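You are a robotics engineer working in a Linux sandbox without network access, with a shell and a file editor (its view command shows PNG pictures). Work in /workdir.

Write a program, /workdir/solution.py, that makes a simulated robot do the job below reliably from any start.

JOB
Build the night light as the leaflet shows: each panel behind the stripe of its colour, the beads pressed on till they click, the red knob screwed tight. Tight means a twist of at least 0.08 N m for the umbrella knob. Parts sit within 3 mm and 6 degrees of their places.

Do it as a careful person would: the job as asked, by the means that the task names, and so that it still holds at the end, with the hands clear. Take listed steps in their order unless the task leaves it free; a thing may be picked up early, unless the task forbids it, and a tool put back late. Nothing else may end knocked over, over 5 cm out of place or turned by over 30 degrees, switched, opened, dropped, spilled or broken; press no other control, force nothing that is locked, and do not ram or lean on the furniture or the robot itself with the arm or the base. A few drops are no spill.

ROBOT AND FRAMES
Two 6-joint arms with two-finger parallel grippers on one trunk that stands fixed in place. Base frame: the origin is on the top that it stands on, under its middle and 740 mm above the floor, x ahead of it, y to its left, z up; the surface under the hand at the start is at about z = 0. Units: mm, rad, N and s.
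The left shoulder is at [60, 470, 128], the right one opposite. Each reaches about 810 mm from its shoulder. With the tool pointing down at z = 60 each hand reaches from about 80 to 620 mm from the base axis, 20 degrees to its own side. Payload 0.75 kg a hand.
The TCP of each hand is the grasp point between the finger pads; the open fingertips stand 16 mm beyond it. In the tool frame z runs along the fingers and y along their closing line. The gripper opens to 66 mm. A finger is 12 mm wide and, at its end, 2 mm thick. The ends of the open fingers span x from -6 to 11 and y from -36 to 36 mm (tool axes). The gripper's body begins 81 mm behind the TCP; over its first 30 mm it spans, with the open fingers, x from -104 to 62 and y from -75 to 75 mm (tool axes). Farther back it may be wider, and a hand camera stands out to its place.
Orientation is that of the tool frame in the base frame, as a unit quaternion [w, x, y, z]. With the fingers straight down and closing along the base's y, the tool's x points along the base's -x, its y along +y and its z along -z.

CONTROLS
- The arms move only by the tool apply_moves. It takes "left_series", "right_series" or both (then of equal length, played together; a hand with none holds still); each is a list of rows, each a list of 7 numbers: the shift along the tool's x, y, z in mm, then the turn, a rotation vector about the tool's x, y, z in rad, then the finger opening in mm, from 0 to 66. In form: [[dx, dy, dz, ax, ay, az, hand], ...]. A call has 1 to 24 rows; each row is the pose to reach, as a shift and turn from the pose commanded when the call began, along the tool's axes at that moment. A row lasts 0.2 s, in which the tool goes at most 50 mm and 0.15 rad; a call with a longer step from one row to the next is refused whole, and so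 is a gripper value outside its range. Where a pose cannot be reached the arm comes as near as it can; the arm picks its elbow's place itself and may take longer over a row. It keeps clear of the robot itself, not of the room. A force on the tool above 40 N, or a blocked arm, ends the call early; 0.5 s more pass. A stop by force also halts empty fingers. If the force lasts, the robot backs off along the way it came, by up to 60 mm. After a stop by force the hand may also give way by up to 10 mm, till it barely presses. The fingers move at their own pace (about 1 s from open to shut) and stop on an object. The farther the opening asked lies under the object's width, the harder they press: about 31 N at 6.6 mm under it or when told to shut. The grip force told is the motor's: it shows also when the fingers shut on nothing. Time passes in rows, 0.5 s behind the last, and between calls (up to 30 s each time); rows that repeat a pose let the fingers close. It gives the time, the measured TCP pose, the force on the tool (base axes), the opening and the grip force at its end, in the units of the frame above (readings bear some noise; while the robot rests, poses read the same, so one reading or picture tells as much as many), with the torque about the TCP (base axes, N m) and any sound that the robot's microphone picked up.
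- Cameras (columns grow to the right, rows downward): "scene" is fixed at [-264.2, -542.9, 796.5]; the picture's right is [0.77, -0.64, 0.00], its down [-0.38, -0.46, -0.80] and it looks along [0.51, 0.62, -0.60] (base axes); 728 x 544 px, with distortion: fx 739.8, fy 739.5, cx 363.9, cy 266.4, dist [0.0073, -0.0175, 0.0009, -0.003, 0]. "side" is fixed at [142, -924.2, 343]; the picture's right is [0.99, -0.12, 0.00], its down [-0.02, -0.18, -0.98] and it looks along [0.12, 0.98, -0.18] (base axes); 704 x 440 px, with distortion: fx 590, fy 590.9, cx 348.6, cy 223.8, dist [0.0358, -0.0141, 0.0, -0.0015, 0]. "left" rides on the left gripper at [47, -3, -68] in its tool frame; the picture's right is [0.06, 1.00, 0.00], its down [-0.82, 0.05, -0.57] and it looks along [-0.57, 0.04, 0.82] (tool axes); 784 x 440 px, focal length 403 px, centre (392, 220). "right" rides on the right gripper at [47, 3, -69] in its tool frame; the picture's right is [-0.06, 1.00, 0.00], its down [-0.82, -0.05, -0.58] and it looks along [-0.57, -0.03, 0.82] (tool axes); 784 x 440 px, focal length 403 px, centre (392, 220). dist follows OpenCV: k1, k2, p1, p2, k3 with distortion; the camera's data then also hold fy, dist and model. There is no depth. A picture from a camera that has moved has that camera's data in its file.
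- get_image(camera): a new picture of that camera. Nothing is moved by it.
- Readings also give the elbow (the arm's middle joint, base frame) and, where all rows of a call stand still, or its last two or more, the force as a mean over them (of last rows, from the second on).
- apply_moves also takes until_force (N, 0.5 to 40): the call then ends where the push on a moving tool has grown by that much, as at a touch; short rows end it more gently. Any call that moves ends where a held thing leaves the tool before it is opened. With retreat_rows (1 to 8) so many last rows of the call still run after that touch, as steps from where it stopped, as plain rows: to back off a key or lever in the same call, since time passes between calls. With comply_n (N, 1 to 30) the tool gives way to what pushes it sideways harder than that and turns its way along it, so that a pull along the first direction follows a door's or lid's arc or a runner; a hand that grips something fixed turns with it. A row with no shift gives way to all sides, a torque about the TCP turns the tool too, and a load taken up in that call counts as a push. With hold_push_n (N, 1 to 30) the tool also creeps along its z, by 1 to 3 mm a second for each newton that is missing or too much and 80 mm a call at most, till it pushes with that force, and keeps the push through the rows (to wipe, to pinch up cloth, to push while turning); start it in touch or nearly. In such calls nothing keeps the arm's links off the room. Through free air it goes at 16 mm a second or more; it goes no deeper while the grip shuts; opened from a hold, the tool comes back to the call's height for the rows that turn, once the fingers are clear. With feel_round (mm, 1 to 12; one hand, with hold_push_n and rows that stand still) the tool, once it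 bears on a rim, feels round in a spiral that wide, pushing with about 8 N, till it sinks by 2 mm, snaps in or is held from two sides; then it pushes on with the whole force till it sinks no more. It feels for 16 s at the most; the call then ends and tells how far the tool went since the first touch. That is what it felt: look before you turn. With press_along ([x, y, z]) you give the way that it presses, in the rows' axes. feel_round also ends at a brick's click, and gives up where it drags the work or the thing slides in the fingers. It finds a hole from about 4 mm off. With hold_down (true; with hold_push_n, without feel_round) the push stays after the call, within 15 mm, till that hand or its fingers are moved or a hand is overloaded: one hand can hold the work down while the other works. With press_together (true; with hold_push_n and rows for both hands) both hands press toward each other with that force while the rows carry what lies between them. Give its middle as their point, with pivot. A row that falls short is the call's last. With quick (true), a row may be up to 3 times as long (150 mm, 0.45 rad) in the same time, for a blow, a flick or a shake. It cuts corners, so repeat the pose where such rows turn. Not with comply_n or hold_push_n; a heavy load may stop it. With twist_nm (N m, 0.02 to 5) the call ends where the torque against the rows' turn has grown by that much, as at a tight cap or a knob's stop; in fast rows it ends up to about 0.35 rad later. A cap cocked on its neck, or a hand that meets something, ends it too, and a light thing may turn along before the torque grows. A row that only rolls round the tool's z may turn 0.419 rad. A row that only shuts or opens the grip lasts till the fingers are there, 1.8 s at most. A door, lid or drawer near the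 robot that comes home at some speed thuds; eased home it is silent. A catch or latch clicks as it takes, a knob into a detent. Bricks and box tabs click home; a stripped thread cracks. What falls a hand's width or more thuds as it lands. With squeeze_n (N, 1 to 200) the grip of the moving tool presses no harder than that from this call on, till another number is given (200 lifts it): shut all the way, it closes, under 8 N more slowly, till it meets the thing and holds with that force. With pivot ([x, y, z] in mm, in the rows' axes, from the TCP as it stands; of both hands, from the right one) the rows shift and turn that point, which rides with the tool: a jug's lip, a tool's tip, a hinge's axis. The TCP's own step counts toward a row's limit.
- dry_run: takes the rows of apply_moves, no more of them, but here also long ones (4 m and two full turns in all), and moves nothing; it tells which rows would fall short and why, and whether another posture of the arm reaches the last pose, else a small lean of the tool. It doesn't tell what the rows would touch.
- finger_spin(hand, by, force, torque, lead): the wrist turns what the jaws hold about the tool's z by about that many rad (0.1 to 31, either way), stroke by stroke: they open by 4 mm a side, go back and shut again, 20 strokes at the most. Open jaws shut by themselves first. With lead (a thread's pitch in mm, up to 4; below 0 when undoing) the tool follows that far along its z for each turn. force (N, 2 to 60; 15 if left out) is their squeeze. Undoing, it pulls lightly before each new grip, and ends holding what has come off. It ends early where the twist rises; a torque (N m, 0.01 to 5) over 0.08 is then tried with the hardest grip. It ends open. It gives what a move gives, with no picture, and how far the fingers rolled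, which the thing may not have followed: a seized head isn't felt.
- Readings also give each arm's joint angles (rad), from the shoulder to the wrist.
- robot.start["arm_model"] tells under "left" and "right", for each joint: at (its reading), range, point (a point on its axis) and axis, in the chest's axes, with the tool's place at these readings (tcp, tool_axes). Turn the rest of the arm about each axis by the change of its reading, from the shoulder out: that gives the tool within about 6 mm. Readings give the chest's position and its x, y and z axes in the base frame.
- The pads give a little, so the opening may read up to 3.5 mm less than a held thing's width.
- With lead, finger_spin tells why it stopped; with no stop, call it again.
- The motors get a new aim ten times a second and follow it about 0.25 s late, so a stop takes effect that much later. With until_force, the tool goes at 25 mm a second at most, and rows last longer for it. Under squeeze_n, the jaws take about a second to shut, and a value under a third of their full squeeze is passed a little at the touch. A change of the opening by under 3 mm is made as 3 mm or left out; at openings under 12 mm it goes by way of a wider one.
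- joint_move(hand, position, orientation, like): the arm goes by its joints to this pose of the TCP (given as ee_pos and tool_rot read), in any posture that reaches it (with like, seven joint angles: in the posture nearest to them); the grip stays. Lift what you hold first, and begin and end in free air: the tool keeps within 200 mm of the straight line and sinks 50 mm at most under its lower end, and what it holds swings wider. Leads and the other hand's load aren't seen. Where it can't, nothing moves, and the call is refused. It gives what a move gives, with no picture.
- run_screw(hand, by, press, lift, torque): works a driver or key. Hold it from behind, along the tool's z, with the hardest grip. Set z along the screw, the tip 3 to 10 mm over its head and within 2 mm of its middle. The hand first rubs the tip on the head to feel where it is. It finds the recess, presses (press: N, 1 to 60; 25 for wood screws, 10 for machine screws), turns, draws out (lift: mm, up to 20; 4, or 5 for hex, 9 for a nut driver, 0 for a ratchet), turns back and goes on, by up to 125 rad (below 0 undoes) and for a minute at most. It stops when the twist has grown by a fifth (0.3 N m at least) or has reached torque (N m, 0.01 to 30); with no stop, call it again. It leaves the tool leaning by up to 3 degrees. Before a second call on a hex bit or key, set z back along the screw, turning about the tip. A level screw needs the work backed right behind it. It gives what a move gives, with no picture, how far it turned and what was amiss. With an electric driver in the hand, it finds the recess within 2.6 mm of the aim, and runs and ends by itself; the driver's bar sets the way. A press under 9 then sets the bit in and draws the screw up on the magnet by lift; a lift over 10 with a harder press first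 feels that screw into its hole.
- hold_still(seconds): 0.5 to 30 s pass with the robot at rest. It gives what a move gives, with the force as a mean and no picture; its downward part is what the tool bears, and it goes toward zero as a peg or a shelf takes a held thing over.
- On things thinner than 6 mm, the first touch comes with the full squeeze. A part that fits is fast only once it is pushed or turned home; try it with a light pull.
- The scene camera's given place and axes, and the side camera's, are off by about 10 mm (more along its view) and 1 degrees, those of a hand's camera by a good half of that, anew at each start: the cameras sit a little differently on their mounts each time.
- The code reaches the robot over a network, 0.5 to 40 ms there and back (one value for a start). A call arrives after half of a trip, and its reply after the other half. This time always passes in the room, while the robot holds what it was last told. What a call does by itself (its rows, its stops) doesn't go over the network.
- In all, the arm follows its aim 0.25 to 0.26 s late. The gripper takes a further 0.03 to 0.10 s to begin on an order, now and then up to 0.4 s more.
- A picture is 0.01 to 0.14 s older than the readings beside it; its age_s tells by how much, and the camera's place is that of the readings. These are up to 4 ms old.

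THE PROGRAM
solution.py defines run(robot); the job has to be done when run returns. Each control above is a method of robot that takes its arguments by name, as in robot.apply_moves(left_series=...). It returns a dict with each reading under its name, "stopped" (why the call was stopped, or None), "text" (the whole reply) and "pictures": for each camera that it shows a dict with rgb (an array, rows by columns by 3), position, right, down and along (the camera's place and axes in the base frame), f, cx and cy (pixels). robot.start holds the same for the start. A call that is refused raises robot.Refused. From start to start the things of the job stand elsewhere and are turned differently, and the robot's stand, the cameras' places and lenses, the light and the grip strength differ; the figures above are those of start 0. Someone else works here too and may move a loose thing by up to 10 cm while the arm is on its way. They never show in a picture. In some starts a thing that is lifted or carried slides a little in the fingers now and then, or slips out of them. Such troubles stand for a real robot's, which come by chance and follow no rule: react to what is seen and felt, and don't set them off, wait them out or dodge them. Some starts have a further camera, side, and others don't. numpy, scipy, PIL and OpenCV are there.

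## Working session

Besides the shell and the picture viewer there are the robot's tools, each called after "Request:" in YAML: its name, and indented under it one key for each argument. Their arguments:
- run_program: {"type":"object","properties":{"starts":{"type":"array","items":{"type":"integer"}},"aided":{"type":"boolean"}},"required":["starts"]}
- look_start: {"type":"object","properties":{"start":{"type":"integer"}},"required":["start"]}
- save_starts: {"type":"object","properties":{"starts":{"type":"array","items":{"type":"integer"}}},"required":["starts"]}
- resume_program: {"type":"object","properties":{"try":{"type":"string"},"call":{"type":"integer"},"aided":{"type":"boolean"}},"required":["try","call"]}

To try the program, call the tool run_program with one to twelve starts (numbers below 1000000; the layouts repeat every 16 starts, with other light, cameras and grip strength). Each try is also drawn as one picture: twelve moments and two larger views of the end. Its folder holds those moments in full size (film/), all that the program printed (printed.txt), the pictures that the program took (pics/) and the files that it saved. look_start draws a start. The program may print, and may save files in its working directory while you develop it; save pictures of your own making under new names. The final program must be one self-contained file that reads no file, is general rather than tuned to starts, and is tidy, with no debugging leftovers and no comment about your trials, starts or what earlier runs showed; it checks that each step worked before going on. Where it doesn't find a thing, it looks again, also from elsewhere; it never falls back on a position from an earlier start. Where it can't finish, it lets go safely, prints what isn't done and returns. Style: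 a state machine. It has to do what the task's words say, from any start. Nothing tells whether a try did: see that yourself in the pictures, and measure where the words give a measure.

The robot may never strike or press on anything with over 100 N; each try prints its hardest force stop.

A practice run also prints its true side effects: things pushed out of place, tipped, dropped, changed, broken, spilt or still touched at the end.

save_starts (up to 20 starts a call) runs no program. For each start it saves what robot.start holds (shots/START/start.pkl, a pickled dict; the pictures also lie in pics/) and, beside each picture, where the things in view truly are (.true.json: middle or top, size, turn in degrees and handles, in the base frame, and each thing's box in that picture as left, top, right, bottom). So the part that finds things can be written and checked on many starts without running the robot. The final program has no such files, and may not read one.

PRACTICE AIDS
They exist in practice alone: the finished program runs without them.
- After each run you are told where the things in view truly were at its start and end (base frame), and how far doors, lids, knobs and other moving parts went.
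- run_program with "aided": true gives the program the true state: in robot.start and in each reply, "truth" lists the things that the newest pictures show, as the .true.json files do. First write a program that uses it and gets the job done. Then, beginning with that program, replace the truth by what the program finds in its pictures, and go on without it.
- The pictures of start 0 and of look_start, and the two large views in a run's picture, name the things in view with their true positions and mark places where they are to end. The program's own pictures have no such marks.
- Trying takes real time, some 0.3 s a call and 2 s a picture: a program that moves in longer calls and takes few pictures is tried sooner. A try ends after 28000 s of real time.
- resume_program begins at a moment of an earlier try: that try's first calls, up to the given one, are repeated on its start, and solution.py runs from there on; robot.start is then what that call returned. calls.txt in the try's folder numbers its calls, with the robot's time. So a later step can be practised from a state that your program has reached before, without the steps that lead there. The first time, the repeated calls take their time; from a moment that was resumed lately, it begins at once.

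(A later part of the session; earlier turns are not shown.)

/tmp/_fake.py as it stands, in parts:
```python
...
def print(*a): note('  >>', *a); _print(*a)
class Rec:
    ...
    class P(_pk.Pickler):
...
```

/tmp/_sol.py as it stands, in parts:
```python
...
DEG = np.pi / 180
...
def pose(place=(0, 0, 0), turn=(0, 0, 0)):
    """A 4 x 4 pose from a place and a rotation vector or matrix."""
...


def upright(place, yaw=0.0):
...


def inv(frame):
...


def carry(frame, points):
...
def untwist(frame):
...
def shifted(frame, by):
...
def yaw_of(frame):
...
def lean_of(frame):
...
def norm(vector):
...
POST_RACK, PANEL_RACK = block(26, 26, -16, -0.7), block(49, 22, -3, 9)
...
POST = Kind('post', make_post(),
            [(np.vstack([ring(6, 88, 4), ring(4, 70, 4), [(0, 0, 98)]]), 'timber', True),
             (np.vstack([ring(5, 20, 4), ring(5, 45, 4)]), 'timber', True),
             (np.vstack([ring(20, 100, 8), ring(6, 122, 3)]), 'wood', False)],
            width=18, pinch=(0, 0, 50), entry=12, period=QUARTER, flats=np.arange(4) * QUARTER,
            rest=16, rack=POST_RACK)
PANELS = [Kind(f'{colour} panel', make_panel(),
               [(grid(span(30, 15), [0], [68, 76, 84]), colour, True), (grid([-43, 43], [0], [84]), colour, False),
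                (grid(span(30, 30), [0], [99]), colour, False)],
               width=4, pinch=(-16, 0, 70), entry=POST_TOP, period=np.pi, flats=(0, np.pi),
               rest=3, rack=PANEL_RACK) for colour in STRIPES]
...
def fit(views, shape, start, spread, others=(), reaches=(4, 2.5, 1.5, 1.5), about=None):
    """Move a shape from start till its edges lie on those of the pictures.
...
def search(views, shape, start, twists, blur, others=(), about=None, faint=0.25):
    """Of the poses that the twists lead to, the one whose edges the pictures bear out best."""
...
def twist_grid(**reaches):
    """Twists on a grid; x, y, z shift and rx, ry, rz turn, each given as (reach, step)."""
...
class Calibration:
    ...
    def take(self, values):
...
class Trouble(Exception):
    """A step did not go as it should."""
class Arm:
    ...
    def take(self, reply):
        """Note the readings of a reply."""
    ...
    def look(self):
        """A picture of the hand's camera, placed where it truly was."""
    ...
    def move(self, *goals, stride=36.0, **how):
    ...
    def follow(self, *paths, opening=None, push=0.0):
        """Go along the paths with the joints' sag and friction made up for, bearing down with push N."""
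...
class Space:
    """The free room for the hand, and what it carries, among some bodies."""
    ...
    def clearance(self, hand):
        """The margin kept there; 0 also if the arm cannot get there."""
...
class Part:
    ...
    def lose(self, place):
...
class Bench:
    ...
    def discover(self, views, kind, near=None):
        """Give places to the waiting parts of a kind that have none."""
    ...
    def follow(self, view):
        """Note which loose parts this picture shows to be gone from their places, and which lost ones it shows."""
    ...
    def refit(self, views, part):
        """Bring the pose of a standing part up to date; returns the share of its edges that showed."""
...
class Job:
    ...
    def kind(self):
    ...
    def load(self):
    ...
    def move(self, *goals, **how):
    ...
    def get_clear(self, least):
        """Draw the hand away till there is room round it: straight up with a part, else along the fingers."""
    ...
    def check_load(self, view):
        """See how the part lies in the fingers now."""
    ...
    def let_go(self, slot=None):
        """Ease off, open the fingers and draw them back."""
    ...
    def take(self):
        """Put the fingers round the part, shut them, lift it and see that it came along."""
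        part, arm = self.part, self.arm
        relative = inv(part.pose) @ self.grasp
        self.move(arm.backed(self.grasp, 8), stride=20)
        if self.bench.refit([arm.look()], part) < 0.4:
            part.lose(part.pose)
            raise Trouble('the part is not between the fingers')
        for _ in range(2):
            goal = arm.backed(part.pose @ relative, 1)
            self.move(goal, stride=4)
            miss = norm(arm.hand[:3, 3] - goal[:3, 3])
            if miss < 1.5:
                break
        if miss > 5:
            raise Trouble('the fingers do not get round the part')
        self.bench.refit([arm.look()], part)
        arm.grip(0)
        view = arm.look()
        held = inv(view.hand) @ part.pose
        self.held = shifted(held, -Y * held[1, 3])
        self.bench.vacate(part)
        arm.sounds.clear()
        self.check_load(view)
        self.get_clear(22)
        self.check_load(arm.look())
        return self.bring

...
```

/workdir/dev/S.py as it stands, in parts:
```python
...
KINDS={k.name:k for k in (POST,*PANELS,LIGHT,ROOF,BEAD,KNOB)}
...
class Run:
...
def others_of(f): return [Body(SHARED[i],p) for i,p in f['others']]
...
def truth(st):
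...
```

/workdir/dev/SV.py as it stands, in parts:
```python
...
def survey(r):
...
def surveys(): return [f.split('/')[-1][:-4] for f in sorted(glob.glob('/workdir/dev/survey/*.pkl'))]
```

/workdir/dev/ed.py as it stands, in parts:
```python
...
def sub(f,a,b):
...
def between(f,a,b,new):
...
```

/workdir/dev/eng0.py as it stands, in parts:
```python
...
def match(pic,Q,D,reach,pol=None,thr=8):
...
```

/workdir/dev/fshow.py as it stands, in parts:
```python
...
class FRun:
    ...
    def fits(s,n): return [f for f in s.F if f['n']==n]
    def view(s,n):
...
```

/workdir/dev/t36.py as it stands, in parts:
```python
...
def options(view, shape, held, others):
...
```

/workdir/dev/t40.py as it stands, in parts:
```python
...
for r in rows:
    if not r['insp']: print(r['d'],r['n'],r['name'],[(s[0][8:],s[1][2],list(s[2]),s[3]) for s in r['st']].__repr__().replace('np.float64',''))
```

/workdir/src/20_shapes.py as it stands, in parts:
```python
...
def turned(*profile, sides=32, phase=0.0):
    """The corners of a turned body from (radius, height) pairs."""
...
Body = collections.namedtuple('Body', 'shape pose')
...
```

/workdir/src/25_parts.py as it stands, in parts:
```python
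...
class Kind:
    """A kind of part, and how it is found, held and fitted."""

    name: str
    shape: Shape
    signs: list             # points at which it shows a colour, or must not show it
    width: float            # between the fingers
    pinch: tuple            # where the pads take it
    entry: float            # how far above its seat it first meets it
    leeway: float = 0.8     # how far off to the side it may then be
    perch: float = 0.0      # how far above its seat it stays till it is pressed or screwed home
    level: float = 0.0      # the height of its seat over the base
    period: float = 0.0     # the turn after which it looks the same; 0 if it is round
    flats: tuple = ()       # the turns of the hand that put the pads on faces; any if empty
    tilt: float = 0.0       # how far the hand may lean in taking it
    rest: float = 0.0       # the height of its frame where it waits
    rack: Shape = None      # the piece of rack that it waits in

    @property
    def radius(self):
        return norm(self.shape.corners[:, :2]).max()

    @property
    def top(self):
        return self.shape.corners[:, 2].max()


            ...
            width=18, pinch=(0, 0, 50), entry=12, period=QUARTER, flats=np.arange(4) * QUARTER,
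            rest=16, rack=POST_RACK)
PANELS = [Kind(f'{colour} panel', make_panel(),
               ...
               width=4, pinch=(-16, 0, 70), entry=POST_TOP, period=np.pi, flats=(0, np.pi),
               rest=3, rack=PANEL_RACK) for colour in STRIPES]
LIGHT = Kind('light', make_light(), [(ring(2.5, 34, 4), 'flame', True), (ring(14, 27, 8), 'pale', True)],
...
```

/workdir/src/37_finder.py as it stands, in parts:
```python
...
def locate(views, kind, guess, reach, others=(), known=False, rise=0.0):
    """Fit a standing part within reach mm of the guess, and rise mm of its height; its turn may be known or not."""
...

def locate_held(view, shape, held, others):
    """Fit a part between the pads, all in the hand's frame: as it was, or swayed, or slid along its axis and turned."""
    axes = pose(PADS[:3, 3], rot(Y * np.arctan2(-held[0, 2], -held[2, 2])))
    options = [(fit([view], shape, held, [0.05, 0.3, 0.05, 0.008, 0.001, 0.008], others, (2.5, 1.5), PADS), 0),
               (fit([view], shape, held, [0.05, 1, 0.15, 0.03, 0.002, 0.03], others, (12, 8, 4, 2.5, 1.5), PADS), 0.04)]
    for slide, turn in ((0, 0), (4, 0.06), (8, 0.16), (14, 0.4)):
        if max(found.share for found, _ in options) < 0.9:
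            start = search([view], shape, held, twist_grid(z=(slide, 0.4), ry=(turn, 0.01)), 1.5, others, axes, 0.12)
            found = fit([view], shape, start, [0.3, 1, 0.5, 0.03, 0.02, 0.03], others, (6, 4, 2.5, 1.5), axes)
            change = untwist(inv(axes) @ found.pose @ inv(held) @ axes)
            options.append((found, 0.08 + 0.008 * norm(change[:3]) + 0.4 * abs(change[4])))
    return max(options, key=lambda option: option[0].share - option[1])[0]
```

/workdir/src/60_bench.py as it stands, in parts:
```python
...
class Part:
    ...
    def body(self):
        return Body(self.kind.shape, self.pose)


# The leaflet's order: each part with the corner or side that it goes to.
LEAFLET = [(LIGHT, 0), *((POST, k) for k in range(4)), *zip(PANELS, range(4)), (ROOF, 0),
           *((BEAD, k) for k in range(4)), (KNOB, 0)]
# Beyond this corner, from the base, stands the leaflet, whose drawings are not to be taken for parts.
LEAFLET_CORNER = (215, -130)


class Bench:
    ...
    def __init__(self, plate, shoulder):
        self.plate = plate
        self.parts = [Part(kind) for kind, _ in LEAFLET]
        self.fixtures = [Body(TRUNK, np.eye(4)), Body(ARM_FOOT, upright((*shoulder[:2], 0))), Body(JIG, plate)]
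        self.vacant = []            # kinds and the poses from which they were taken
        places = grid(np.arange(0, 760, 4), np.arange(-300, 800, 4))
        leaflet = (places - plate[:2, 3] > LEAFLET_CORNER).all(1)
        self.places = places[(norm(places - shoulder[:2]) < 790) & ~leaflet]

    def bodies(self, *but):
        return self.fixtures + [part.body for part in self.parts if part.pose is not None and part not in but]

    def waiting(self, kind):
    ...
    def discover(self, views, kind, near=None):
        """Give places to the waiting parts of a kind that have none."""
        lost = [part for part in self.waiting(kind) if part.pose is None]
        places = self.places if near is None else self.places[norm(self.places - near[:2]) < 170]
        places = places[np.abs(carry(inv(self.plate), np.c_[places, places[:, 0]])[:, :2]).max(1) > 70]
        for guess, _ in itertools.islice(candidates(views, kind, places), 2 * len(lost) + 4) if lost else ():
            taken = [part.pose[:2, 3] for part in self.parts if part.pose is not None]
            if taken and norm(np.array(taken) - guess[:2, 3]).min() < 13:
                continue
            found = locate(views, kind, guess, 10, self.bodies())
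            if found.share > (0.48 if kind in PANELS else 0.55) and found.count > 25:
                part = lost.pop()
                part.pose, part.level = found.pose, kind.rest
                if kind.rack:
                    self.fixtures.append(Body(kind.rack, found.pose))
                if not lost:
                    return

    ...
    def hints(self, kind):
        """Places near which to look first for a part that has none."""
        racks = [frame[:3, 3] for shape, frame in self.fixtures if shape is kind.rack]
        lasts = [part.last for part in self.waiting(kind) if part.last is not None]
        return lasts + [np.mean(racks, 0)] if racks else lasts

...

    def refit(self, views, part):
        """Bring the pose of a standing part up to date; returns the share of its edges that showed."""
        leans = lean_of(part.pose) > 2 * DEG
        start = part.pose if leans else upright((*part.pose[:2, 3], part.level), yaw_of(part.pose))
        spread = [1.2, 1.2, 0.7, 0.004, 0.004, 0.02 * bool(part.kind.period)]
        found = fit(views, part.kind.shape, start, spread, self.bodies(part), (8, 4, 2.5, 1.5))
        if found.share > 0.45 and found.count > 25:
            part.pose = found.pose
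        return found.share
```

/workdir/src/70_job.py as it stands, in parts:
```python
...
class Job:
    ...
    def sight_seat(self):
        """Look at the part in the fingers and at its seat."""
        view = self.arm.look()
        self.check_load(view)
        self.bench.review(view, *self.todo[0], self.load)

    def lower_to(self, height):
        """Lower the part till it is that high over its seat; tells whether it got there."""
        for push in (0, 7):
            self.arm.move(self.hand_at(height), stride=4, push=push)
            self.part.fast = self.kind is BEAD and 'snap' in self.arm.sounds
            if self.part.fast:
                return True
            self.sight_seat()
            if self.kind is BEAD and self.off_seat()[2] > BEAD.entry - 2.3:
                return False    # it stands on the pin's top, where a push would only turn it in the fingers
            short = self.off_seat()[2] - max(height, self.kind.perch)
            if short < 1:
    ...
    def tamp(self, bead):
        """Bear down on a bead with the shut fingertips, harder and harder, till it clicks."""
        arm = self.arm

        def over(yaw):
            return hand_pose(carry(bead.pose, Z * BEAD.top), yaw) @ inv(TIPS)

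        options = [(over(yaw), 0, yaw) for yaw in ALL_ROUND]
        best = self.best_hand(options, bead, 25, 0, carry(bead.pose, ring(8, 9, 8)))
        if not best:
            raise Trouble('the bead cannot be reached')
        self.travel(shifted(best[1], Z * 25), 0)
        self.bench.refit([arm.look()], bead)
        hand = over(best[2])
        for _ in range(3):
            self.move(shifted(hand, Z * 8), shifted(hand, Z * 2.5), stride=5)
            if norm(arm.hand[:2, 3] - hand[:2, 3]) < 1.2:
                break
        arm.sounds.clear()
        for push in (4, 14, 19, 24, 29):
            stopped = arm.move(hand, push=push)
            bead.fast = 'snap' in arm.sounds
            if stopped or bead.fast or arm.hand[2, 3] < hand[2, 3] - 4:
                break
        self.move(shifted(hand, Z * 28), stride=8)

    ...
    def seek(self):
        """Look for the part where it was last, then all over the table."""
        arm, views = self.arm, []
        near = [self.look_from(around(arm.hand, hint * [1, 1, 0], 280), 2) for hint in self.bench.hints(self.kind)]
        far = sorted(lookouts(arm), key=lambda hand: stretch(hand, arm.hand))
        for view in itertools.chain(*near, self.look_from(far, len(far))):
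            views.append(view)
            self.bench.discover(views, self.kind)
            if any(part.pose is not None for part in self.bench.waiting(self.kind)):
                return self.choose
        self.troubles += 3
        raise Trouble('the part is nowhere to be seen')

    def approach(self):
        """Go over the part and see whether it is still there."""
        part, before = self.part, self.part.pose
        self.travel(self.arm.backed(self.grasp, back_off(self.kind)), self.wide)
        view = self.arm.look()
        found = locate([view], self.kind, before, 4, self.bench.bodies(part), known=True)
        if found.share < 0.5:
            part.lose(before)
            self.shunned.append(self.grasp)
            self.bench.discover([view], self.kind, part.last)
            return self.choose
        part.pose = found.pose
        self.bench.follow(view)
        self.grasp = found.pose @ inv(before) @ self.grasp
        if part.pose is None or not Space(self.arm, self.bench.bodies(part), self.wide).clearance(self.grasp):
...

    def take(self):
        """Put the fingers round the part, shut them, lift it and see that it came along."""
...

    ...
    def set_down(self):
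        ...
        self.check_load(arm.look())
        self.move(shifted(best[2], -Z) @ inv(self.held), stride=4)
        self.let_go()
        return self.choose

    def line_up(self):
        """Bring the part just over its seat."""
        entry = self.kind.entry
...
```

```bash
cd /workdir/dev; cat > sv4.py <<'E'
from S import *
import collections
D=sum((pickle.load(open(f,'rb')) for f in glob.glob('/tmp/sv3_?.pkl')),[]); print(len(D))
NM={'battery light':'light','corner post':'post','side panel':'panel','roof plate':'roof','cap bead':'bead','umbrella knob':'knob'}
T=collections.defaultdict(list); F=collections.defaultdict(list)
for r,plate,L in D:
    st=int(r.split('start')[1]); tr=truth(st)
    best={}
    for _,name,p,s,c,w in L:
        k=name.split()[-1]; C=np.array([t['centre'][:2] for t in tr if NM.get(t['name'])==k])
        if not len(C): continue
        d=norm(C-p[:2,3]); i=d.argmin()
        if d[i]<(16 if k in('post','panel') else 25): best[name,i]=max(best.get((name,i),(0,)),(round(s,2),round(w,2),c,r))
        else: F[k].append((round(s,2),round(w,2),c,r,p[:2,3].round().tolist()))
    for (name,i),v in best.items(): T[name.split()[-1]].append(v)
for k in T:
    print(k,len(T[k]),'true low',[(a,b,c,r[:3]+':'+r[9:]) for a,b,c,r in sorted(T[k])[:8]]); print('    false',len(F[k]),[(a,b,c,r[:3]+':'+r[9:],p) for a,b,c,r,p in sorted(F[k])[::-1][:8]])
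E
python3 sv4.py | sed 's/np.float64//g'
```

```text
81
post 324 true low [((0.58), (0.66), 2399, '025:61'), ((0.6), (0.58), 2483, '022:44'), ((0.6), (0.65), 2434, '028:74'), ((0.6), (0.7), 2168, '028:74'), ((0.61), (0.61), 2447, '024:52'), ((0.61), (0.68), 2172, '024:58'), ((0.61), (0.69), 2314, '022:44'), ((0.61), (0.72), 2322, '031:85')]
    false 117 [((0.6), (0.63), 426, '022:44', [353.0, -250.0]), ((0.59), (0.58), 361, '033:103', [343.0, -263.0]), ((0.56), (0.57), 432, '025:69', [345.0, -261.0]), ((0.56), (0.53), 497, '023:45', [332.0, -274.0]), ((0.54), (0.56), 507, '031:86', [355.0, -257.0]), ((0.54), (0.5), 439, '031:92', [363.0, -247.0]), ((0.53), (0.67), 453, '034:109', [347.0, -252.0]), ((0.53), (0.67), 453, '034:109', [347.0, -252.0])]
panel 324 true low [((0.34), (0.62), 669, '022:42'), ((0.54), (0.58), 645, '025:61'), ((0.54), (0.67), 589, '024:46'), ((0.55), (0.74), 593, '034:118'), ((0.56), (0.63), 586, '031:89'), ((0.56), (0.64), 589, '028:80'), ((0.56), (0.66), 575, '033:97'), ((0.57), (0.64), 619, '022:44')]
    false 742 [((0.52), (0.52), 233, '034:114', [265.0, 406.0]), ((0.51), (0.32), 464, '024:56', [364.0, 440.0]), ((0.5), (0.35), 247, '025:69', [277.0, 448.0]), ((0.5), (0.32), 349, '025:70', [281.0, 439.0]), ((0.49), (0.4), 268, '028:79', [282.0, 441.0]), ((0.47), (0.3), 981, '025:72', [490.0, 279.0]), ((0.45), (0.31), 396, '034:112', [372.0, 444.0]), ((0.44), (0.3), 163, '031:91', [321.0, 440.0])]
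light 81 true low [((0.55), (0.81), 1226, '033:98'), ((0.6), (0.86), 1030, '033:107'), ((0.61), (0.87), 955, '024:52'), ((0.63), (0.82), 874, '024:55'), ((0.63), (0.84), 1038, '034:118'), ((0.64), (0.84), 944, '022:44'), ((0.65), (0.87), 1126, '023:48'), ((0.66), (0.84), 1035, '025:70')]
    false 405 [((0.39), (0.42), 1094, '025:72', [482.0, 335.0]), ((0.38), (0.56), 897, '034:111', [504.0, 333.0]), ((0.38), (0.47), 1224, '034:109', [509.0, 198.0]), ((0.38), (0.43), 1204, '033:101', [480.0, 304.0]), ((0.38), (0.36), 918, '031:92', [486.0, 365.0]), ((0.37), (0.49), 1065, '033:104', [483.0, 338.0]), ((0.37), (0.46), 1228, '023:45', [509.0, 197.0]), ((0.36), (0.54), 1213, '034:116', [482.0, 180.0])]
roof 81 true low [((0.6), (0.83), 2081, '033:98'), ((0.6), (0.89), 2328, '022:44'), ((0.66), (0.88), 2373, '033:107'), ((0.72), (0.89), 2293, '024:52'), ((0.75), (0.86), 2276, '023:48'), ((0.76), (0.34), 1733, '034:118'), ((0.77), (0.9), 2190, '033:97'), ((0.79), (0.9), 2317, '025:65')]
    false 318 [((0.49), (0.28), 1541, '033:100', [263.0, -253.0]), ((0.48), (0.33), 1194, '024:53', [269.0, -225.0]), ((0.48), (0.29), 1192, '033:101', [270.0, -244.0]), ((0.48), (0.25), 1503, '033:106', [248.0, -236.0]), ((0.48), (0.23), 1565, '028:75', [260.0, -233.0]), ((0.47), (0.34), 1269, '023:45', [265.0, -229.0]), ((0.46), (0.39), 1288, '024:55', [270.0, -246.0]), ((0.46), (0.35), 1222, '031:89', [260.0, -230.0])]
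knob 81 true low [((0.57), (0.92), 1486, '033:98'), ((0.6), (0.93), 1806, '024:52'), ((0.6), (0.94), 1644, '022:44'), ((0.6), (0.94), 1791, '033:107'), ((0.69), (0.86), 1408, '023:48'), ((0.7), (0.91), 1581, '033:108'), ((0.71), (0.94), 1590, '033:105'), ((0.72), (0.89), 1711, '024:56')]
    false 62 [((0.23), (0.27), 1015, '022:39', [700.0, 43.0]), ((0.23), (0.22), 1575, '028:84', [536.0, -4.0]), ((0.23), (0.22), 1572, '025:68', [536.0, -4.0]), ((0.21), (0.37), 1373, '028:76', [174.0, 9.0]), ((0.21), (0.36), 1198, '031:87', [683.0, 49.0]), ((0.2), (0.34), 1451, '031:92', [172.0, 10.0]), ((0.2), (0.34), 1391, '024:60', [172.0, 11.0]), ((0.2), (0.33), 1280, '033:102', [159.0, 53.0])]
bead 319 true low [((0.58), (0.96), 423, '022:44'), ((0.61), (0.96), 404, '033:98'), ((0.61), (0.96), 418, '033:98'), ((0.62), (0.96), 428, '024:52'), ((0.7), (0.93), 271, '033:98'), ((0.71), (0.73), 297, '025:61'), ((0.73), (0.95), 428, '033:98'), ((0.73), (0.96), 418, '022:44')]
    false 31 [((0.94), (0.82), 333, '028:81', [157.0, 294.0]), ((0.91), (0.79), 301, '034:113', [158.0, 294.0]), ((0.87), (0.85), 375, '025:65', [156.0, 294.0]), ((0.87), (0.69), 210, '023:49', [158.0, 295.0]), ((0.86), (0.82), 390, '033:97', [156.0, 294.0]), ((0.38), (0.24), 234, '023:48', [739.0, 47.0]), ((0.35), (0.26), 234, '028:77', [711.0, 44.0]), ((0.33), (0.26), 268, '028:84', [710.0, 25.0])]
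```

```bash
cd /workdir/dev; pkill -f sv3.py; cat ed.py; cat > /tmp/e.py <<'E'
from ed import *
sub('60','''        self.places = places[(norm(places - shoulder[:2]) < 790) & ~leaflet]

    def bodies(self, *but):
        return self.fixtures + [part.body for part in self.parts if part.pose is not None and part not in but]
''','''        self.places, self.shoulder = places[~leaflet], shoulder[:2]

    def bodies(self, *but):
        """All that is known to be on the table, but for some parts."""
        placed = [part for part in self.parts if part.pose is not None]
        stands = self.vacant + [(part.kind, part.pose) for part in placed if part.level == part.kind.rest]
        racks = [Body(kind.rack, place) for kind, place in stands if kind.rack]
        return self.fixtures + racks + [part.body for part in placed if part not in but]
''')
sub('60','''        places = self.places if near is None else self.places[norm(self.places - near[:2]) < 170]
''','''        places = self.places[norm(self.places - self.shoulder) < (REACH if kind.tilt else UPRIGHT_REACH)]
        places = places if near is None else places[norm(places - near[:2]) < 170]
''')
sub('60','''(0.48 if kind in PANELS else 0.55)''','''(0.42 if kind in PANELS else 0.5)''')
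sub('60','''                if kind.rack:
                    self.fixtures.append(Body(kind.rack, found.pose))
''','')
sub('60','''for shape, frame in self.fixtures if shape is kind.rack]''','''for shape, frame in self.bodies() if shape is kind.rack]''')
sub('60','''LEAFLET_CORNER = (215, -130)
''','''LEAFLET_CORNER = (215, -130)
REACH, UPRIGHT_REACH = 790, 620     # from the shoulder, with the hand leant out and pointing straight down
''')
sub('70','''        found = locate([view], self.kind, before, 4, self.bench.bodies(part), known=True)
        if found.share < 0.5:
''','''        found = locate([view], self.kind, before, 4, self.bench.bodies(part), known=True)
        if found.share < 0.8:
            aside = locate([view], self.kind, before, 14, self.bench.bodies(part))
            found = aside if aside.share > found.share + 0.08 else found
        if found.share < 0.55:
''')
sub('70','''            views.append(view)
            self.bench.discover(views, self.kind)
            if any(''','''            views.append(view)
            if len(views) > 1:
                self.bench.discover(views, self.kind)
            if any(''')
sub('70','''        self.move(shifted(best[2], -Z) @ inv(self.held), stride=4)
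        self.let_go()
''','''        self.move(shifted(best[2], -Z) @ inv(self.held), stride=4)
        self.check_load(arm.look())
        if kind.rack and carry(arm.hand, self.held[:3, 3])[2] > kind.rest + 4:
            raise Trouble('the part does not go back into its rack')
        self.let_go()
''')
between('37','''    for slide, turn in ((0, 0), (4, 0.06), (8, 0.16), (14, 0.4)):''','''    return max(options''','''    for enough, twists in SLIPS:
        if max(found.share for found, _ in options) < enough:
            start = search([view], shape, held, twists, 1.5, others, axes, 0.12)
            found = fit([view], shape, start, [0.3, 1, 0.5, 0.03, 0.02, 0.03], others, (6, 4, 2.5, 1.5), axes)
            change = untwist(inv(axes) @ found.pose @ inv(held) @ axes)
            options.append((found, 0.08 + 0.008 * norm(change[:3]) + 0.4 * abs(change[4])))
''')
sub('37','''def locate_held(view, shape, held, others):
    """Fit a part between the pads, all in the hand's frame: as it was, or swayed, or slid along its axis and turned."""
''','''# The ways in which a part may have slipped between the pads, each tried while less than a share of its edges shows.
SLIPS = [(0.9, twist_grid(z=(slide, 0.4), ry=(turn, 0.01))) for slide, turn in ((0, 0), (4, 0.06), (8, 0.16), (14, 0.4))]
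SLIPS += [(0.65, twist_grid(x=(10, 0.6), z=(3, 0.6), ry=(0.06, 0.02)))]


def locate_held(view, shape, held, others):
    """Fit a part between the pads, all in the hand's frame: as it was, or swayed, or slipped."""
''')
E
PYTHONPATH=. python3 /tmp/e.py; sed -n '/^# The ways in which/,$p' ../src/37_finder.py; awk 'length>120' ../src/*.py; grep -n "^    def \|^def " ../src/20_shapes.py | head -30
```

```text
import glob
def sub(f,a,b):
    f=glob.glob(f'/workdir/src/{f}*')[0]; s=open(f).read(); assert s.count(a)==1,(f,a,s.count(a)); open(f,'w').write(s.replace(a,b))
def between(f,a,b,new):
    f=glob.glob(f'/workdir/src/{f}*')[0]; s=open(f).read(); i=s.index(a); j=s.index(b,i+1) if b else len(s); open(f,'w').write(s[:i]+new+s[j:])
# The ways in which a part may have slipped between the pads, each tried while less than a share of its edges shows.
SLIPS = [(0.9, twist_grid(z=(slide, 0.4), ry=(turn, 0.01))) for slide, turn in ((0, 0), (4, 0.06), (8, 0.16), (14, 0.4))]
SLIPS += [(0.65, twist_grid(x=(10, 0.6), z=(3, 0.6), ry=(0.06, 0.02)))]


def locate_held(view, shape, held, others):
    """Fit a part between the pads, all in the hand's frame: as it was, or swayed, or slipped."""
    axes = pose(PADS[:3, 3], rot(Y * np.arctan2(-held[0, 2], -held[2, 2])))
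    options = [(fit([view], shape, held, [0.05, 0.3, 0.05, 0.008, 0.001, 0.008], others, (2.5, 1.5), PADS), 0),
               (fit([view], shape, held, [0.05, 1, 0.15, 0.03, 0.002, 0.03], others, (12, 8, 4, 2.5, 1.5), PADS), 0.04)]
    for enough, twists in SLIPS:
        if max(found.share for found, _ in options) < enough:
            start = search([view], shape, held, twists, 1.5, others, axes, 0.12)
            found = fit([view], shape, start, [0.3, 1, 0.5, 0.03, 0.02, 0.03], others, (6, 4, 2.5, 1.5), axes)
            change = untwist(inv(axes) @ found.pose @ inv(held) @ axes)
            options.append((found, 0.08 + 0.008 * norm(change[:3]) + 0.4 * abs(change[4])))
    return max(options, key=lambda option: option[0].share - option[1])[0]
SLIPS = [(0.9, twist_grid(z=(slide, 0.4), ry=(turn, 0.01))) for slide, turn in ((0, 0), (4, 0.06), (8, 0.16), (14, 0.4))]
5:def box(low, high):
9:def ring(radius, z, sides=32, centre=(0, 0), phase=0.0):
15:def turned(*profile, sides=32, phase=0.0):
20:def rectangle(x0, y0, x1, y1, z):
24:def four_times(corners):
37:    def __init__(self, tone=(0, 0, 0)):
42:    def line(self, start, end, faces, out, tone, kind, step=None):
55:    def mark(self, corners, tone, step=None):
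61:    def band(self, corners, tone):
68:    def solid(self, corners, edges=True, tone=None, crease=50 * DEG):
84:    def done(self):
90:    def hides(self, eye, points, grown=0.0):
105:    def skin(self):
117:def depth_in(hull, points):
124:def joined(bodies):
```

```bash
cd /workdir/dev; cat > /tmp/e.py <<'E'
from ed import *
sub('70','''        found = locate([view], self.kind, before, 4, self.bench.bodies(part), known=True)
        if found.share < 0.8:
            aside = locate([view], self.kind, before, 14, self.bench.bodies(part))
            found = aside if aside.share > found.share + 0.08 else found
        if found.share < 0.55:
''','''        found = locate([view], self.kind, before, 4, self.bench.bodies(part), known=True)
        aside = locate([view], self.kind, before, 14, self.bench.bodies(part)) if found.share < 0.8 else found
        if aside.share > max(found.share + 0.08, 0.55):
            part.pose = aside.pose
            return self.choose
        if found.share < 0.55:
''')
sub('37','''SLIPS = [(0.9, twist_grid(z=(slide, 0.4), ry=(turn, 0.01))) for slide, turn in ((0, 0), (4, 0.06), (8, 0.16), (14, 0.4))]
''','''SLIPS = [(0.9, twist_grid(z=(by, 0.4), ry=(turn, 0.01))) for by, turn in ((0, 0), (4, 0.06), (8, 0.16), (14, 0.4))]
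''')
E
PYTHONPATH=. python3 /tmp/e.py; cat > sv5.py <<'E'
# re-do the approach / held fits of the failed run with the present source
from S import *
from fshow import FRun
E
sed -n 1,30p fshow.py
```

```text
# fshow.py RUN n n ...: overlays of the fits of a pseudo-replay
from S import *
class FRun:
    def __init__(s,run):
        d=f'/workdir/runs/{run}'; s.F=pickle.load(open(f'/workdir/runs/f{run}/fits.pkl','rb'))
        gi=[int(l.split()[0]) for l in open(d+'/calls.txt') if l.split()[3]=='get_image']
        s.js=dict(zip(gi,[p for p in sorted(glob.glob(d+'/pics/*_left.json')) if '/000_' not in p]))
    def fits(s,n): return [f for f in s.F if f['n']==n]
    def view(s,n):
        p={k:np.array(v) if isinstance(v,list) else v for k,v in json.load(open(s.js[n])).items()}; p['rgb']=cv2.imread(s.js[n][:-4]+'png')[...,::-1].copy()
        F=s.fits(n)
        if not F: return View(p)
        f=F[-1]; return View(p,f['camera'],f['hand'],fingers_at(f['hand'],f['gap']))
if __name__=='__main__':
    r=FRun(sys.argv[1]); A=sys.argv[2:]; o=dict(a.split('=') for a in A if '=' in a); crop=[int(x) for x in o['c'].split(',')] if 'c' in o else None; ims=[]
    for n in [int(a) for a in A if a.isdigit()]:
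        v=r.view(n); last={}
        for f in r.fits(n): last[(f['name'],tuple((f['pose'][:2,3]/25).round()))]=f
        B=[(shape_of(f),v.hand@inv(f['hand'])@f['pose'],[Body(b.shape,v.hand@inv(f['hand'])@b.pose) for b in others_of(f)]) for f in last.values() ]
        im=overlay(v,B,float(o.get('s',1)),crop,float(o.get('g',.7))); cv2.putText(im,str(n),(4,18),0,.6,(255,255,0),2); ims.append(im)
        print(n,[(f['name'],f['pose'][:3,3].round(1),round(yaw_of(f['pose'])/DEG,1)) for f in last.values()])
    sheet(ims,int(o.get('cols',min(len(ims),max(1,1600//ims[0].shape[1])))))
```

```bash
cd /workdir/dev; cat > sv5.py <<'E'
from fshow import *
r=FRun('047_start102402'); K=KINDS['green panel']
for n in (242,244,246):
    v=r.view(n); f=r.fits(n)[0]; o=others_of(f)
    t=time.time(); a=locate([v],K,f['start'],4,o,known=True); t1=time.time(); b=locate([v],K,f['start'],14,o)
    print(n,'start',f['start'][:3,3],round(yaw_of(f['start'])/DEG,1),'known',a.pose[:3,3],round(yaw_of(a.pose)/DEG,1),round(a.share,2),'aside',b.pose[:3,3],round(yaw_of(b.pose)/DEG,1),round(b.share,2),round(t1-t,2),round(time.time()-t1,2))
for n in (248,250,253):
    v=r.view(n); f=r.fits(n)[0]; o=others_of(f)
    v2=r.view(n); print(n,[ (x['name']) for x in r.fits(n)][:2])
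    # fits of locate_held are in the hand's frame
    t=time.time(); a=locate_held(v,K.shape,f['start'],o); print(n,f['start'][:3,3],a.pose[:3,3],round(a.share,2),round(time.time()-t,2))
E
python3 sv5.py
```

```text
242 start [229.18 455.66   7.82] 92.2 known [229.43 453.55   5.49] 91.8 0.62 aside [224.84 465.62   7.33] 86.6 0.48 0.13 0.2
244 start [228.76 455.86   3.  ] 92.4 known [229.14 462.44   5.22] 90.5 0.82 aside [229.   462.68   2.46] 90.5 0.97 0.14 0.21
246 start [229.12 456.31   3.  ] 91.6 known [229.73 455.97   2.76] 91.1 0.57 aside [229.2  462.95   3.62] 90.7 0.96 0.14 0.2
248 ['green panel', 'green panel']
248 [-13.37   0.    82.35] [-5.4  -0.66 84.25] 1.0 0.35
250 ['green panel', 'green panel']
250 [-13.37  -2.17  82.35] [-4.31 -1.89 81.26] 0.82 0.43
253 ['green panel', 'green panel']
253 [-13.37  -2.    82.36] [-13.37  -2.    82.36] 0.0 0.03
```

```bash
cd /workdir/dev; cat > /tmp/e.py <<'E'
from ed import *
sub('70','''        aside = locate([view], self.kind, before, 14, self.bench.bodies(part)) if found.share < 0.8 else found
        if aside.share > max(found.share + 0.08, 0.55):
            part.pose = aside.pose
            return self.choose
        if found.share < 0.55:
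''','''        if self.bench.relocate(view, part, found.share):
            return self.choose
        if found.share < 0.55:
''')
sub('70','''        if self.bench.refit([arm.look()], part) < 0.4:
            part.lose(part.pose)
''','''        view = arm.look()
        share = self.bench.refit([view], part)
        if self.bench.relocate(view, part, share):
            self.get_clear(25)
            return self.choose
        if share < 0.4:
            part.lose(part.pose)
''')
f=glob.glob('/workdir/src/60*')[0]; s=open(f).read()
s=s.rstrip('\n')+'''

    def relocate(self, view, part, share):
        """Move a part to a place near by, if clearly more than that share of its edges shows there; tells if it did."""
        if share > 0.8:
            return False
        level = upright((*part.pose[:2, 3], part.level), yaw_of(part.pose))
        found = locate([view], part.kind, level, 14, self.bodies(part))
        if found.share > max(share + 0.1, 0.6) and norm(found.pose[:3, 3] - part.pose[:3, 3]) > 2.5:
            part.pose = found.pose
        return part.pose is found.pose
'''
open(f,'w').write(s)
E
PYTHONPATH=. python3 /tmp/e.py; awk 'length>120' ../src/*.py; cat > sv5.py <<'E'
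from fshow import *
r=FRun('047_start102402'); K=KINDS['green panel']
for n in (242,244,246):
    v=r.view(n); 
    for f in r.fits(n)[-1:]:
        o=others_of(f); g=upright((*f['start'][:2,3],3),yaw_of(f['start']))
        b=locate([v],K,g,14,o)
        print(n,'start',f['start'][:3,3],round(yaw_of(f['start'])/DEG,1),'aside',b.pose[:3,3],round(yaw_of(b.pose)/DEG,1),round(b.share,2))
E
python3 sv5.py
cat > sv6.py <<'E'
# how often would relocate fire in good runs?
from S import *
import re
n_all=n_try=0
for run in [d.split('/')[-2] for d in sorted(glob.glob('/workdir/runs/0[34]*/fits.pkl')) if int(d.split('/')[-2][:3]) in (33,34,42,48)][int(sys.argv[1])::2]:
    R=Run(run); state=None; G={}
    for l in open(f'/workdir/runs/{run}/trace.txt'):
        m=re.match(r'== (\d+) t=\S+ real=\S+ (\w+) (.*) \d+$',l.strip())
        if m: state=m.group(2); kind=m.group(3); first=None; continue
        m=re.match(r'\s+fit#(\d+) (\w+) (.*) v(\d+) s([\d.]+) n(\d+)',l)
        if m and m.group(3)==kind and (state,m.group(2)) in (('approach','locate'),('take','refit')):
            n=int(m.group(1)); first=first or n
            if n==first: G.setdefault(n,[kind,state,[]])[2].append(float(m.group(5)))
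    for n,(kind,state,ss) in G.items():
        n_all+=1; s=max(ss)
        if s>0.8: continue
        n_try+=1; F=[f for f in R.fits(n) if f['name']==kind]; f=F[int(np.argmax(ss))]; K=KINDS[kind]; v=R.view(n); P=f['pose'] if state=='take' else F[-1]['start']
        b=locate([v],K,upright((*P[:2,3],K.rest),yaw_of(P)),14,others_of(f)); d=norm(b.pose[:3,3]-P[:3,3])
        if b.share>max(s+.1,.6) and d>2.5: print(run,n,kind,state,s,round(b.share,2),b.pose[:3,3]-P[:3,3],'known:',f['pose'][:3,3]-P[:3,3],flush=True)
print(n_all,n_try)
E
export OMP_NUM_THREADS=1; (timeout 550 python3 sv6.py 0 > /tmp/sv0.txt 2>&1 &) ; timeout 550 python3 sv6.py 1 > /tmp/sv1.txt 2>&1; sleep 15; cat /tmp/sv0.txt /tmp/sv1.txt
```

```text
242 start [232.53 459.5    7.85] 93.9 aside [229.06 462.74   4.64] 90.7 0.88
244 start [228.76 455.86   3.  ] 92.4 aside [229.   462.68   2.46] 90.5 0.97
246 start [229.12 456.31   3.  ] 91.6 aside [229.2  462.95   3.62] 90.7 0.96
048_start102402 225 green panel take 0.75 0.98 [ 0.09 -0.47 -3.65] known: [0. 0. 0.]
576 125
042_start138 247 yellow panel take 0.73 0.97 [ 0.37 -2.59 -2.06] known: [0. 0. 0.]
553 124
```

```bash
cd /workdir/dev; cat > /tmp/e.py <<'E'
from ed import *
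between('70','''        view = self.arm.look()
        found = locate([view], self.kind, before, 4''','''    def take(self)''','''        view = self.arm.look()
        found = self.bench.bettered(locate([view], self.kind, before, 4, self.bench.bodies(part), True), view, part)
        if found.share < 0.55:
            part.lose(before)
            self.shunned.append(self.grasp)
            self.bench.discover([view], self.kind, part.last)
            return self.choose
        part.pose = found.pose
        self.bench.follow(view)
        if part.pose is None or norm(found.pose[:2, 3] - before[:2, 3]) > 7:
            return self.choose
        self.grasp = found.pose @ inv(before) @ self.grasp
        return self.take if Space(self.arm, self.bench.bodies(part), self.wide).clearance(self.grasp) else self.choose

''')
sub('70','''        view = arm.look()
        share = self.bench.refit([view], part)
        if self.bench.relocate(view, part, share):
            self.get_clear(25)
            return self.choose
        if share < 0.4:
''','''        if self.bench.refit(arm.look(), part) < 0.4:
''')
sub('70','self.bench.refit([arm.look()], part)\n','self.bench.refit(arm.look(), part)\n')
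sub('70','self.bench.refit([arm.look()], bead)','self.bench.refit(arm.look(), bead)')
between('60','    def refit(self',None,'''    def bettered(self, found, view, part):
        """The fit of a standing part; or, if too few of its edges showed, a clearly better one a little way off."""
        if found.share > 0.8:
            return found
        aside = locate([view], part.kind, part.levelled, 14, self.bodies(part), known=True)
        return aside if aside.share > found.share + 0.1 else found

    def refit(self, view, part):
        """Bring the pose of a standing part up to date; returns the share of its edges that showed."""
        start = part.pose if lean_of(part.pose) > 2 * DEG else part.levelled
        spread = [1.2, 1.2, 0.7, 0.004, 0.004, 0.02 * bool(part.kind.period)]
        found = self.bettered(fit([view], part.kind.shape, start, spread, self.bodies(part), (8, 4, 2.5, 1.5)), view, part)
        if found.share > 0.45 and found.count > 25:
            part.pose = found.pose
        return found.share
''')
sub('60','''        found = self.bettered(fit([view], part.kind.shape, start, spread, self.bodies(part), (8, 4, 2.5, 1.5)), view, part)
''','''        found = fit([view], part.kind.shape, start, spread, self.bodies(part), (8, 4, 2.5, 1.5))
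        found = self.bettered(found, view, part)
''')
sub('60','''        return Body(self.kind.shape, self.pose)
''','''        return Body(self.kind.shape, self.pose)

    @property
    def levelled(self):
        return upright((*self.pose[:2, 3], self.level), yaw_of(self.pose))
''')
sub('70','''        found = self.bench.bettered(locate([view], self.kind, before, 4, self.bench.bodies(part), True), view, part)
''','''        found = locate([view], self.kind, before, 4, self.bench.bodies(part), known=True)
        found = self.bench.bettered(found, view, part)
''')
E
PYTHONPATH=. python3 /tmp/e.py; awk 'length>120' ../src/*.py; sed -i 's/b=locate(\[v\],K,g,14,o)/b=locate([v],K,g,14,o,known=True)/' sv5.py; python3 sv5.py
sed -i 's/14,others_of(f));/14,others_of(f),known=True);/; s/if b.share>max(s+.1,.6) and d>2.5:/if b.share>s+.1:/; s/if n==first: G/if 1: G/' sv6.py
export OMP_NUM_THREADS=1; (timeout 550 python3 sv6.py 0 > /tmp/sv0.txt 2>&1 &) ; timeout 550 python3 sv6.py 1 > /tmp/sv1.txt 2>&1; sleep 15; cat /tmp/sv0.txt /tmp/sv1.txt
```

```text
242 start [232.53 459.5    7.85] 93.9 aside [229.06 462.74   4.64] 90.7 0.88
244 start [228.76 455.86   3.  ] 92.4 aside [229.   462.68   2.46] 90.5 0.97
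246 start [229.12 456.31   3.  ] 91.6 aside [229.2  462.95   3.62] 90.7 0.96
033_start104 129 post take 0.55 0.88 [-0.08  0.   -0.15] known: [0. 0. 0.]
033_start106 261 yellow panel take 0.77 0.91 [ 0.33 -0.56 -0.38] known: [0. 0. 0.]
034_start115 405 bead approach 0.03 0.19 [14.43 -7.41  0.97] known: [ 0.51  1.63 -0.01]
034_start117 494 bead take 0.67 0.77 [-0.03 -0.01 -0.15] known: [0. 0. 0.]
048_start102402 225 green panel take 0.75 0.98 [ 0.09 -0.47 -3.65] known: [0. 0. 0.]
862 198
034_start110 450 bead approach 0.04 0.15 [-14.83  14.67   0.55] known: [-4.21  1.12 -0.01]
042_start138 247 yellow panel take 0.73 0.97 [ 0.37 -2.59 -2.06] known: [0. 0. 0.]
042_start138 249 yellow panel take 0.77 0.96 [ 0.1  -0.77 -0.47] known: [0. 0. 0.]
042_start450012 248 yellow panel approach 0.79 0.9 [ 1.07  0.03 -0.28] known: [-0.71  0.19 -0.38]
827 185
```

```bash
cd /workdir/dev; cat > /tmp/e.py <<'E'
from ed import *
sub('60','(0.42 if kind in PANELS else 0.5)','kind.proof')
sub('25','''    rack: Shape = None      # the piece of rack that it waits in
''','''    rack: Shape = None      # the piece of rack that it waits in
    proof: float = 0.55     # the share of its edges that must show for it to count as found
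''')
sub('25','rest=16, rack=POST_RACK)','rest=16, rack=POST_RACK, proof=0.5)')
sub('25','rest=3, rack=PANEL_RACK)','rest=3, rack=PANEL_RACK, proof=0.42)')
E
PYTHONPATH=. python3 /tmp/e.py; cat > sv7.py <<'E'
from SV import *
NM={'battery light':'light','corner post':'post','side panel':'panel','roof plate':'roof','cap bead':'bead','umbrella knob':'knob'}
for r in surveys()[::-1][int(sys.argv[1])::2]:
    b,V=survey(r); tr=truth(int(r.split('start')[1])); t=time.time(); bad=[]
    for k in (POST,*PANELS): b.discover(V,k)
    for p in b.parts:
        if p.kind.rack:
            C=np.array([t['centre'][:2] for t in tr if NM.get(t['name'])==p.kind.name.split()[-1]])
            if p.pose is None or norm(C-p.pose[:2,3]).min()>15 or abs(p.pose[2,3]-p.kind.rest)>3: bad.append((p.kind.name,None if p.pose is None else p.pose[:3,3].round()))
    print(r,round(time.time()-t),bad,flush=True)
E
export OMP_NUM_THREADS=1; (timeout 570 python3 sv7.py 0 > /tmp/sv0.txt 2>&1 &) ; timeout 570 python3 sv7.py 1 > /tmp/sv1.txt 2>&1; cat /tmp/sv0.txt /tmp/sv1.txt | grep -v "\[\]"; cat /tmp/sv0.txt /tmp/sv1.txt | wc -l
```

```text
98
```

```bash
cd /workdir; python3 dev/build.py dev; cat dev/brief.sh
```

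```text
2118 lines
#!/bin/bash
# brief.sh run from to : trace between calls, without in-hand fits that changed nothing
awk -v a=$2 -v b=$3 '/^== /{n=$2} n>=a && n<b{print}' /workdir/runs/$1*/trace.txt | grep -v -e 'fit#[0-9]* sway' | cut -c1-${4:-175}
```

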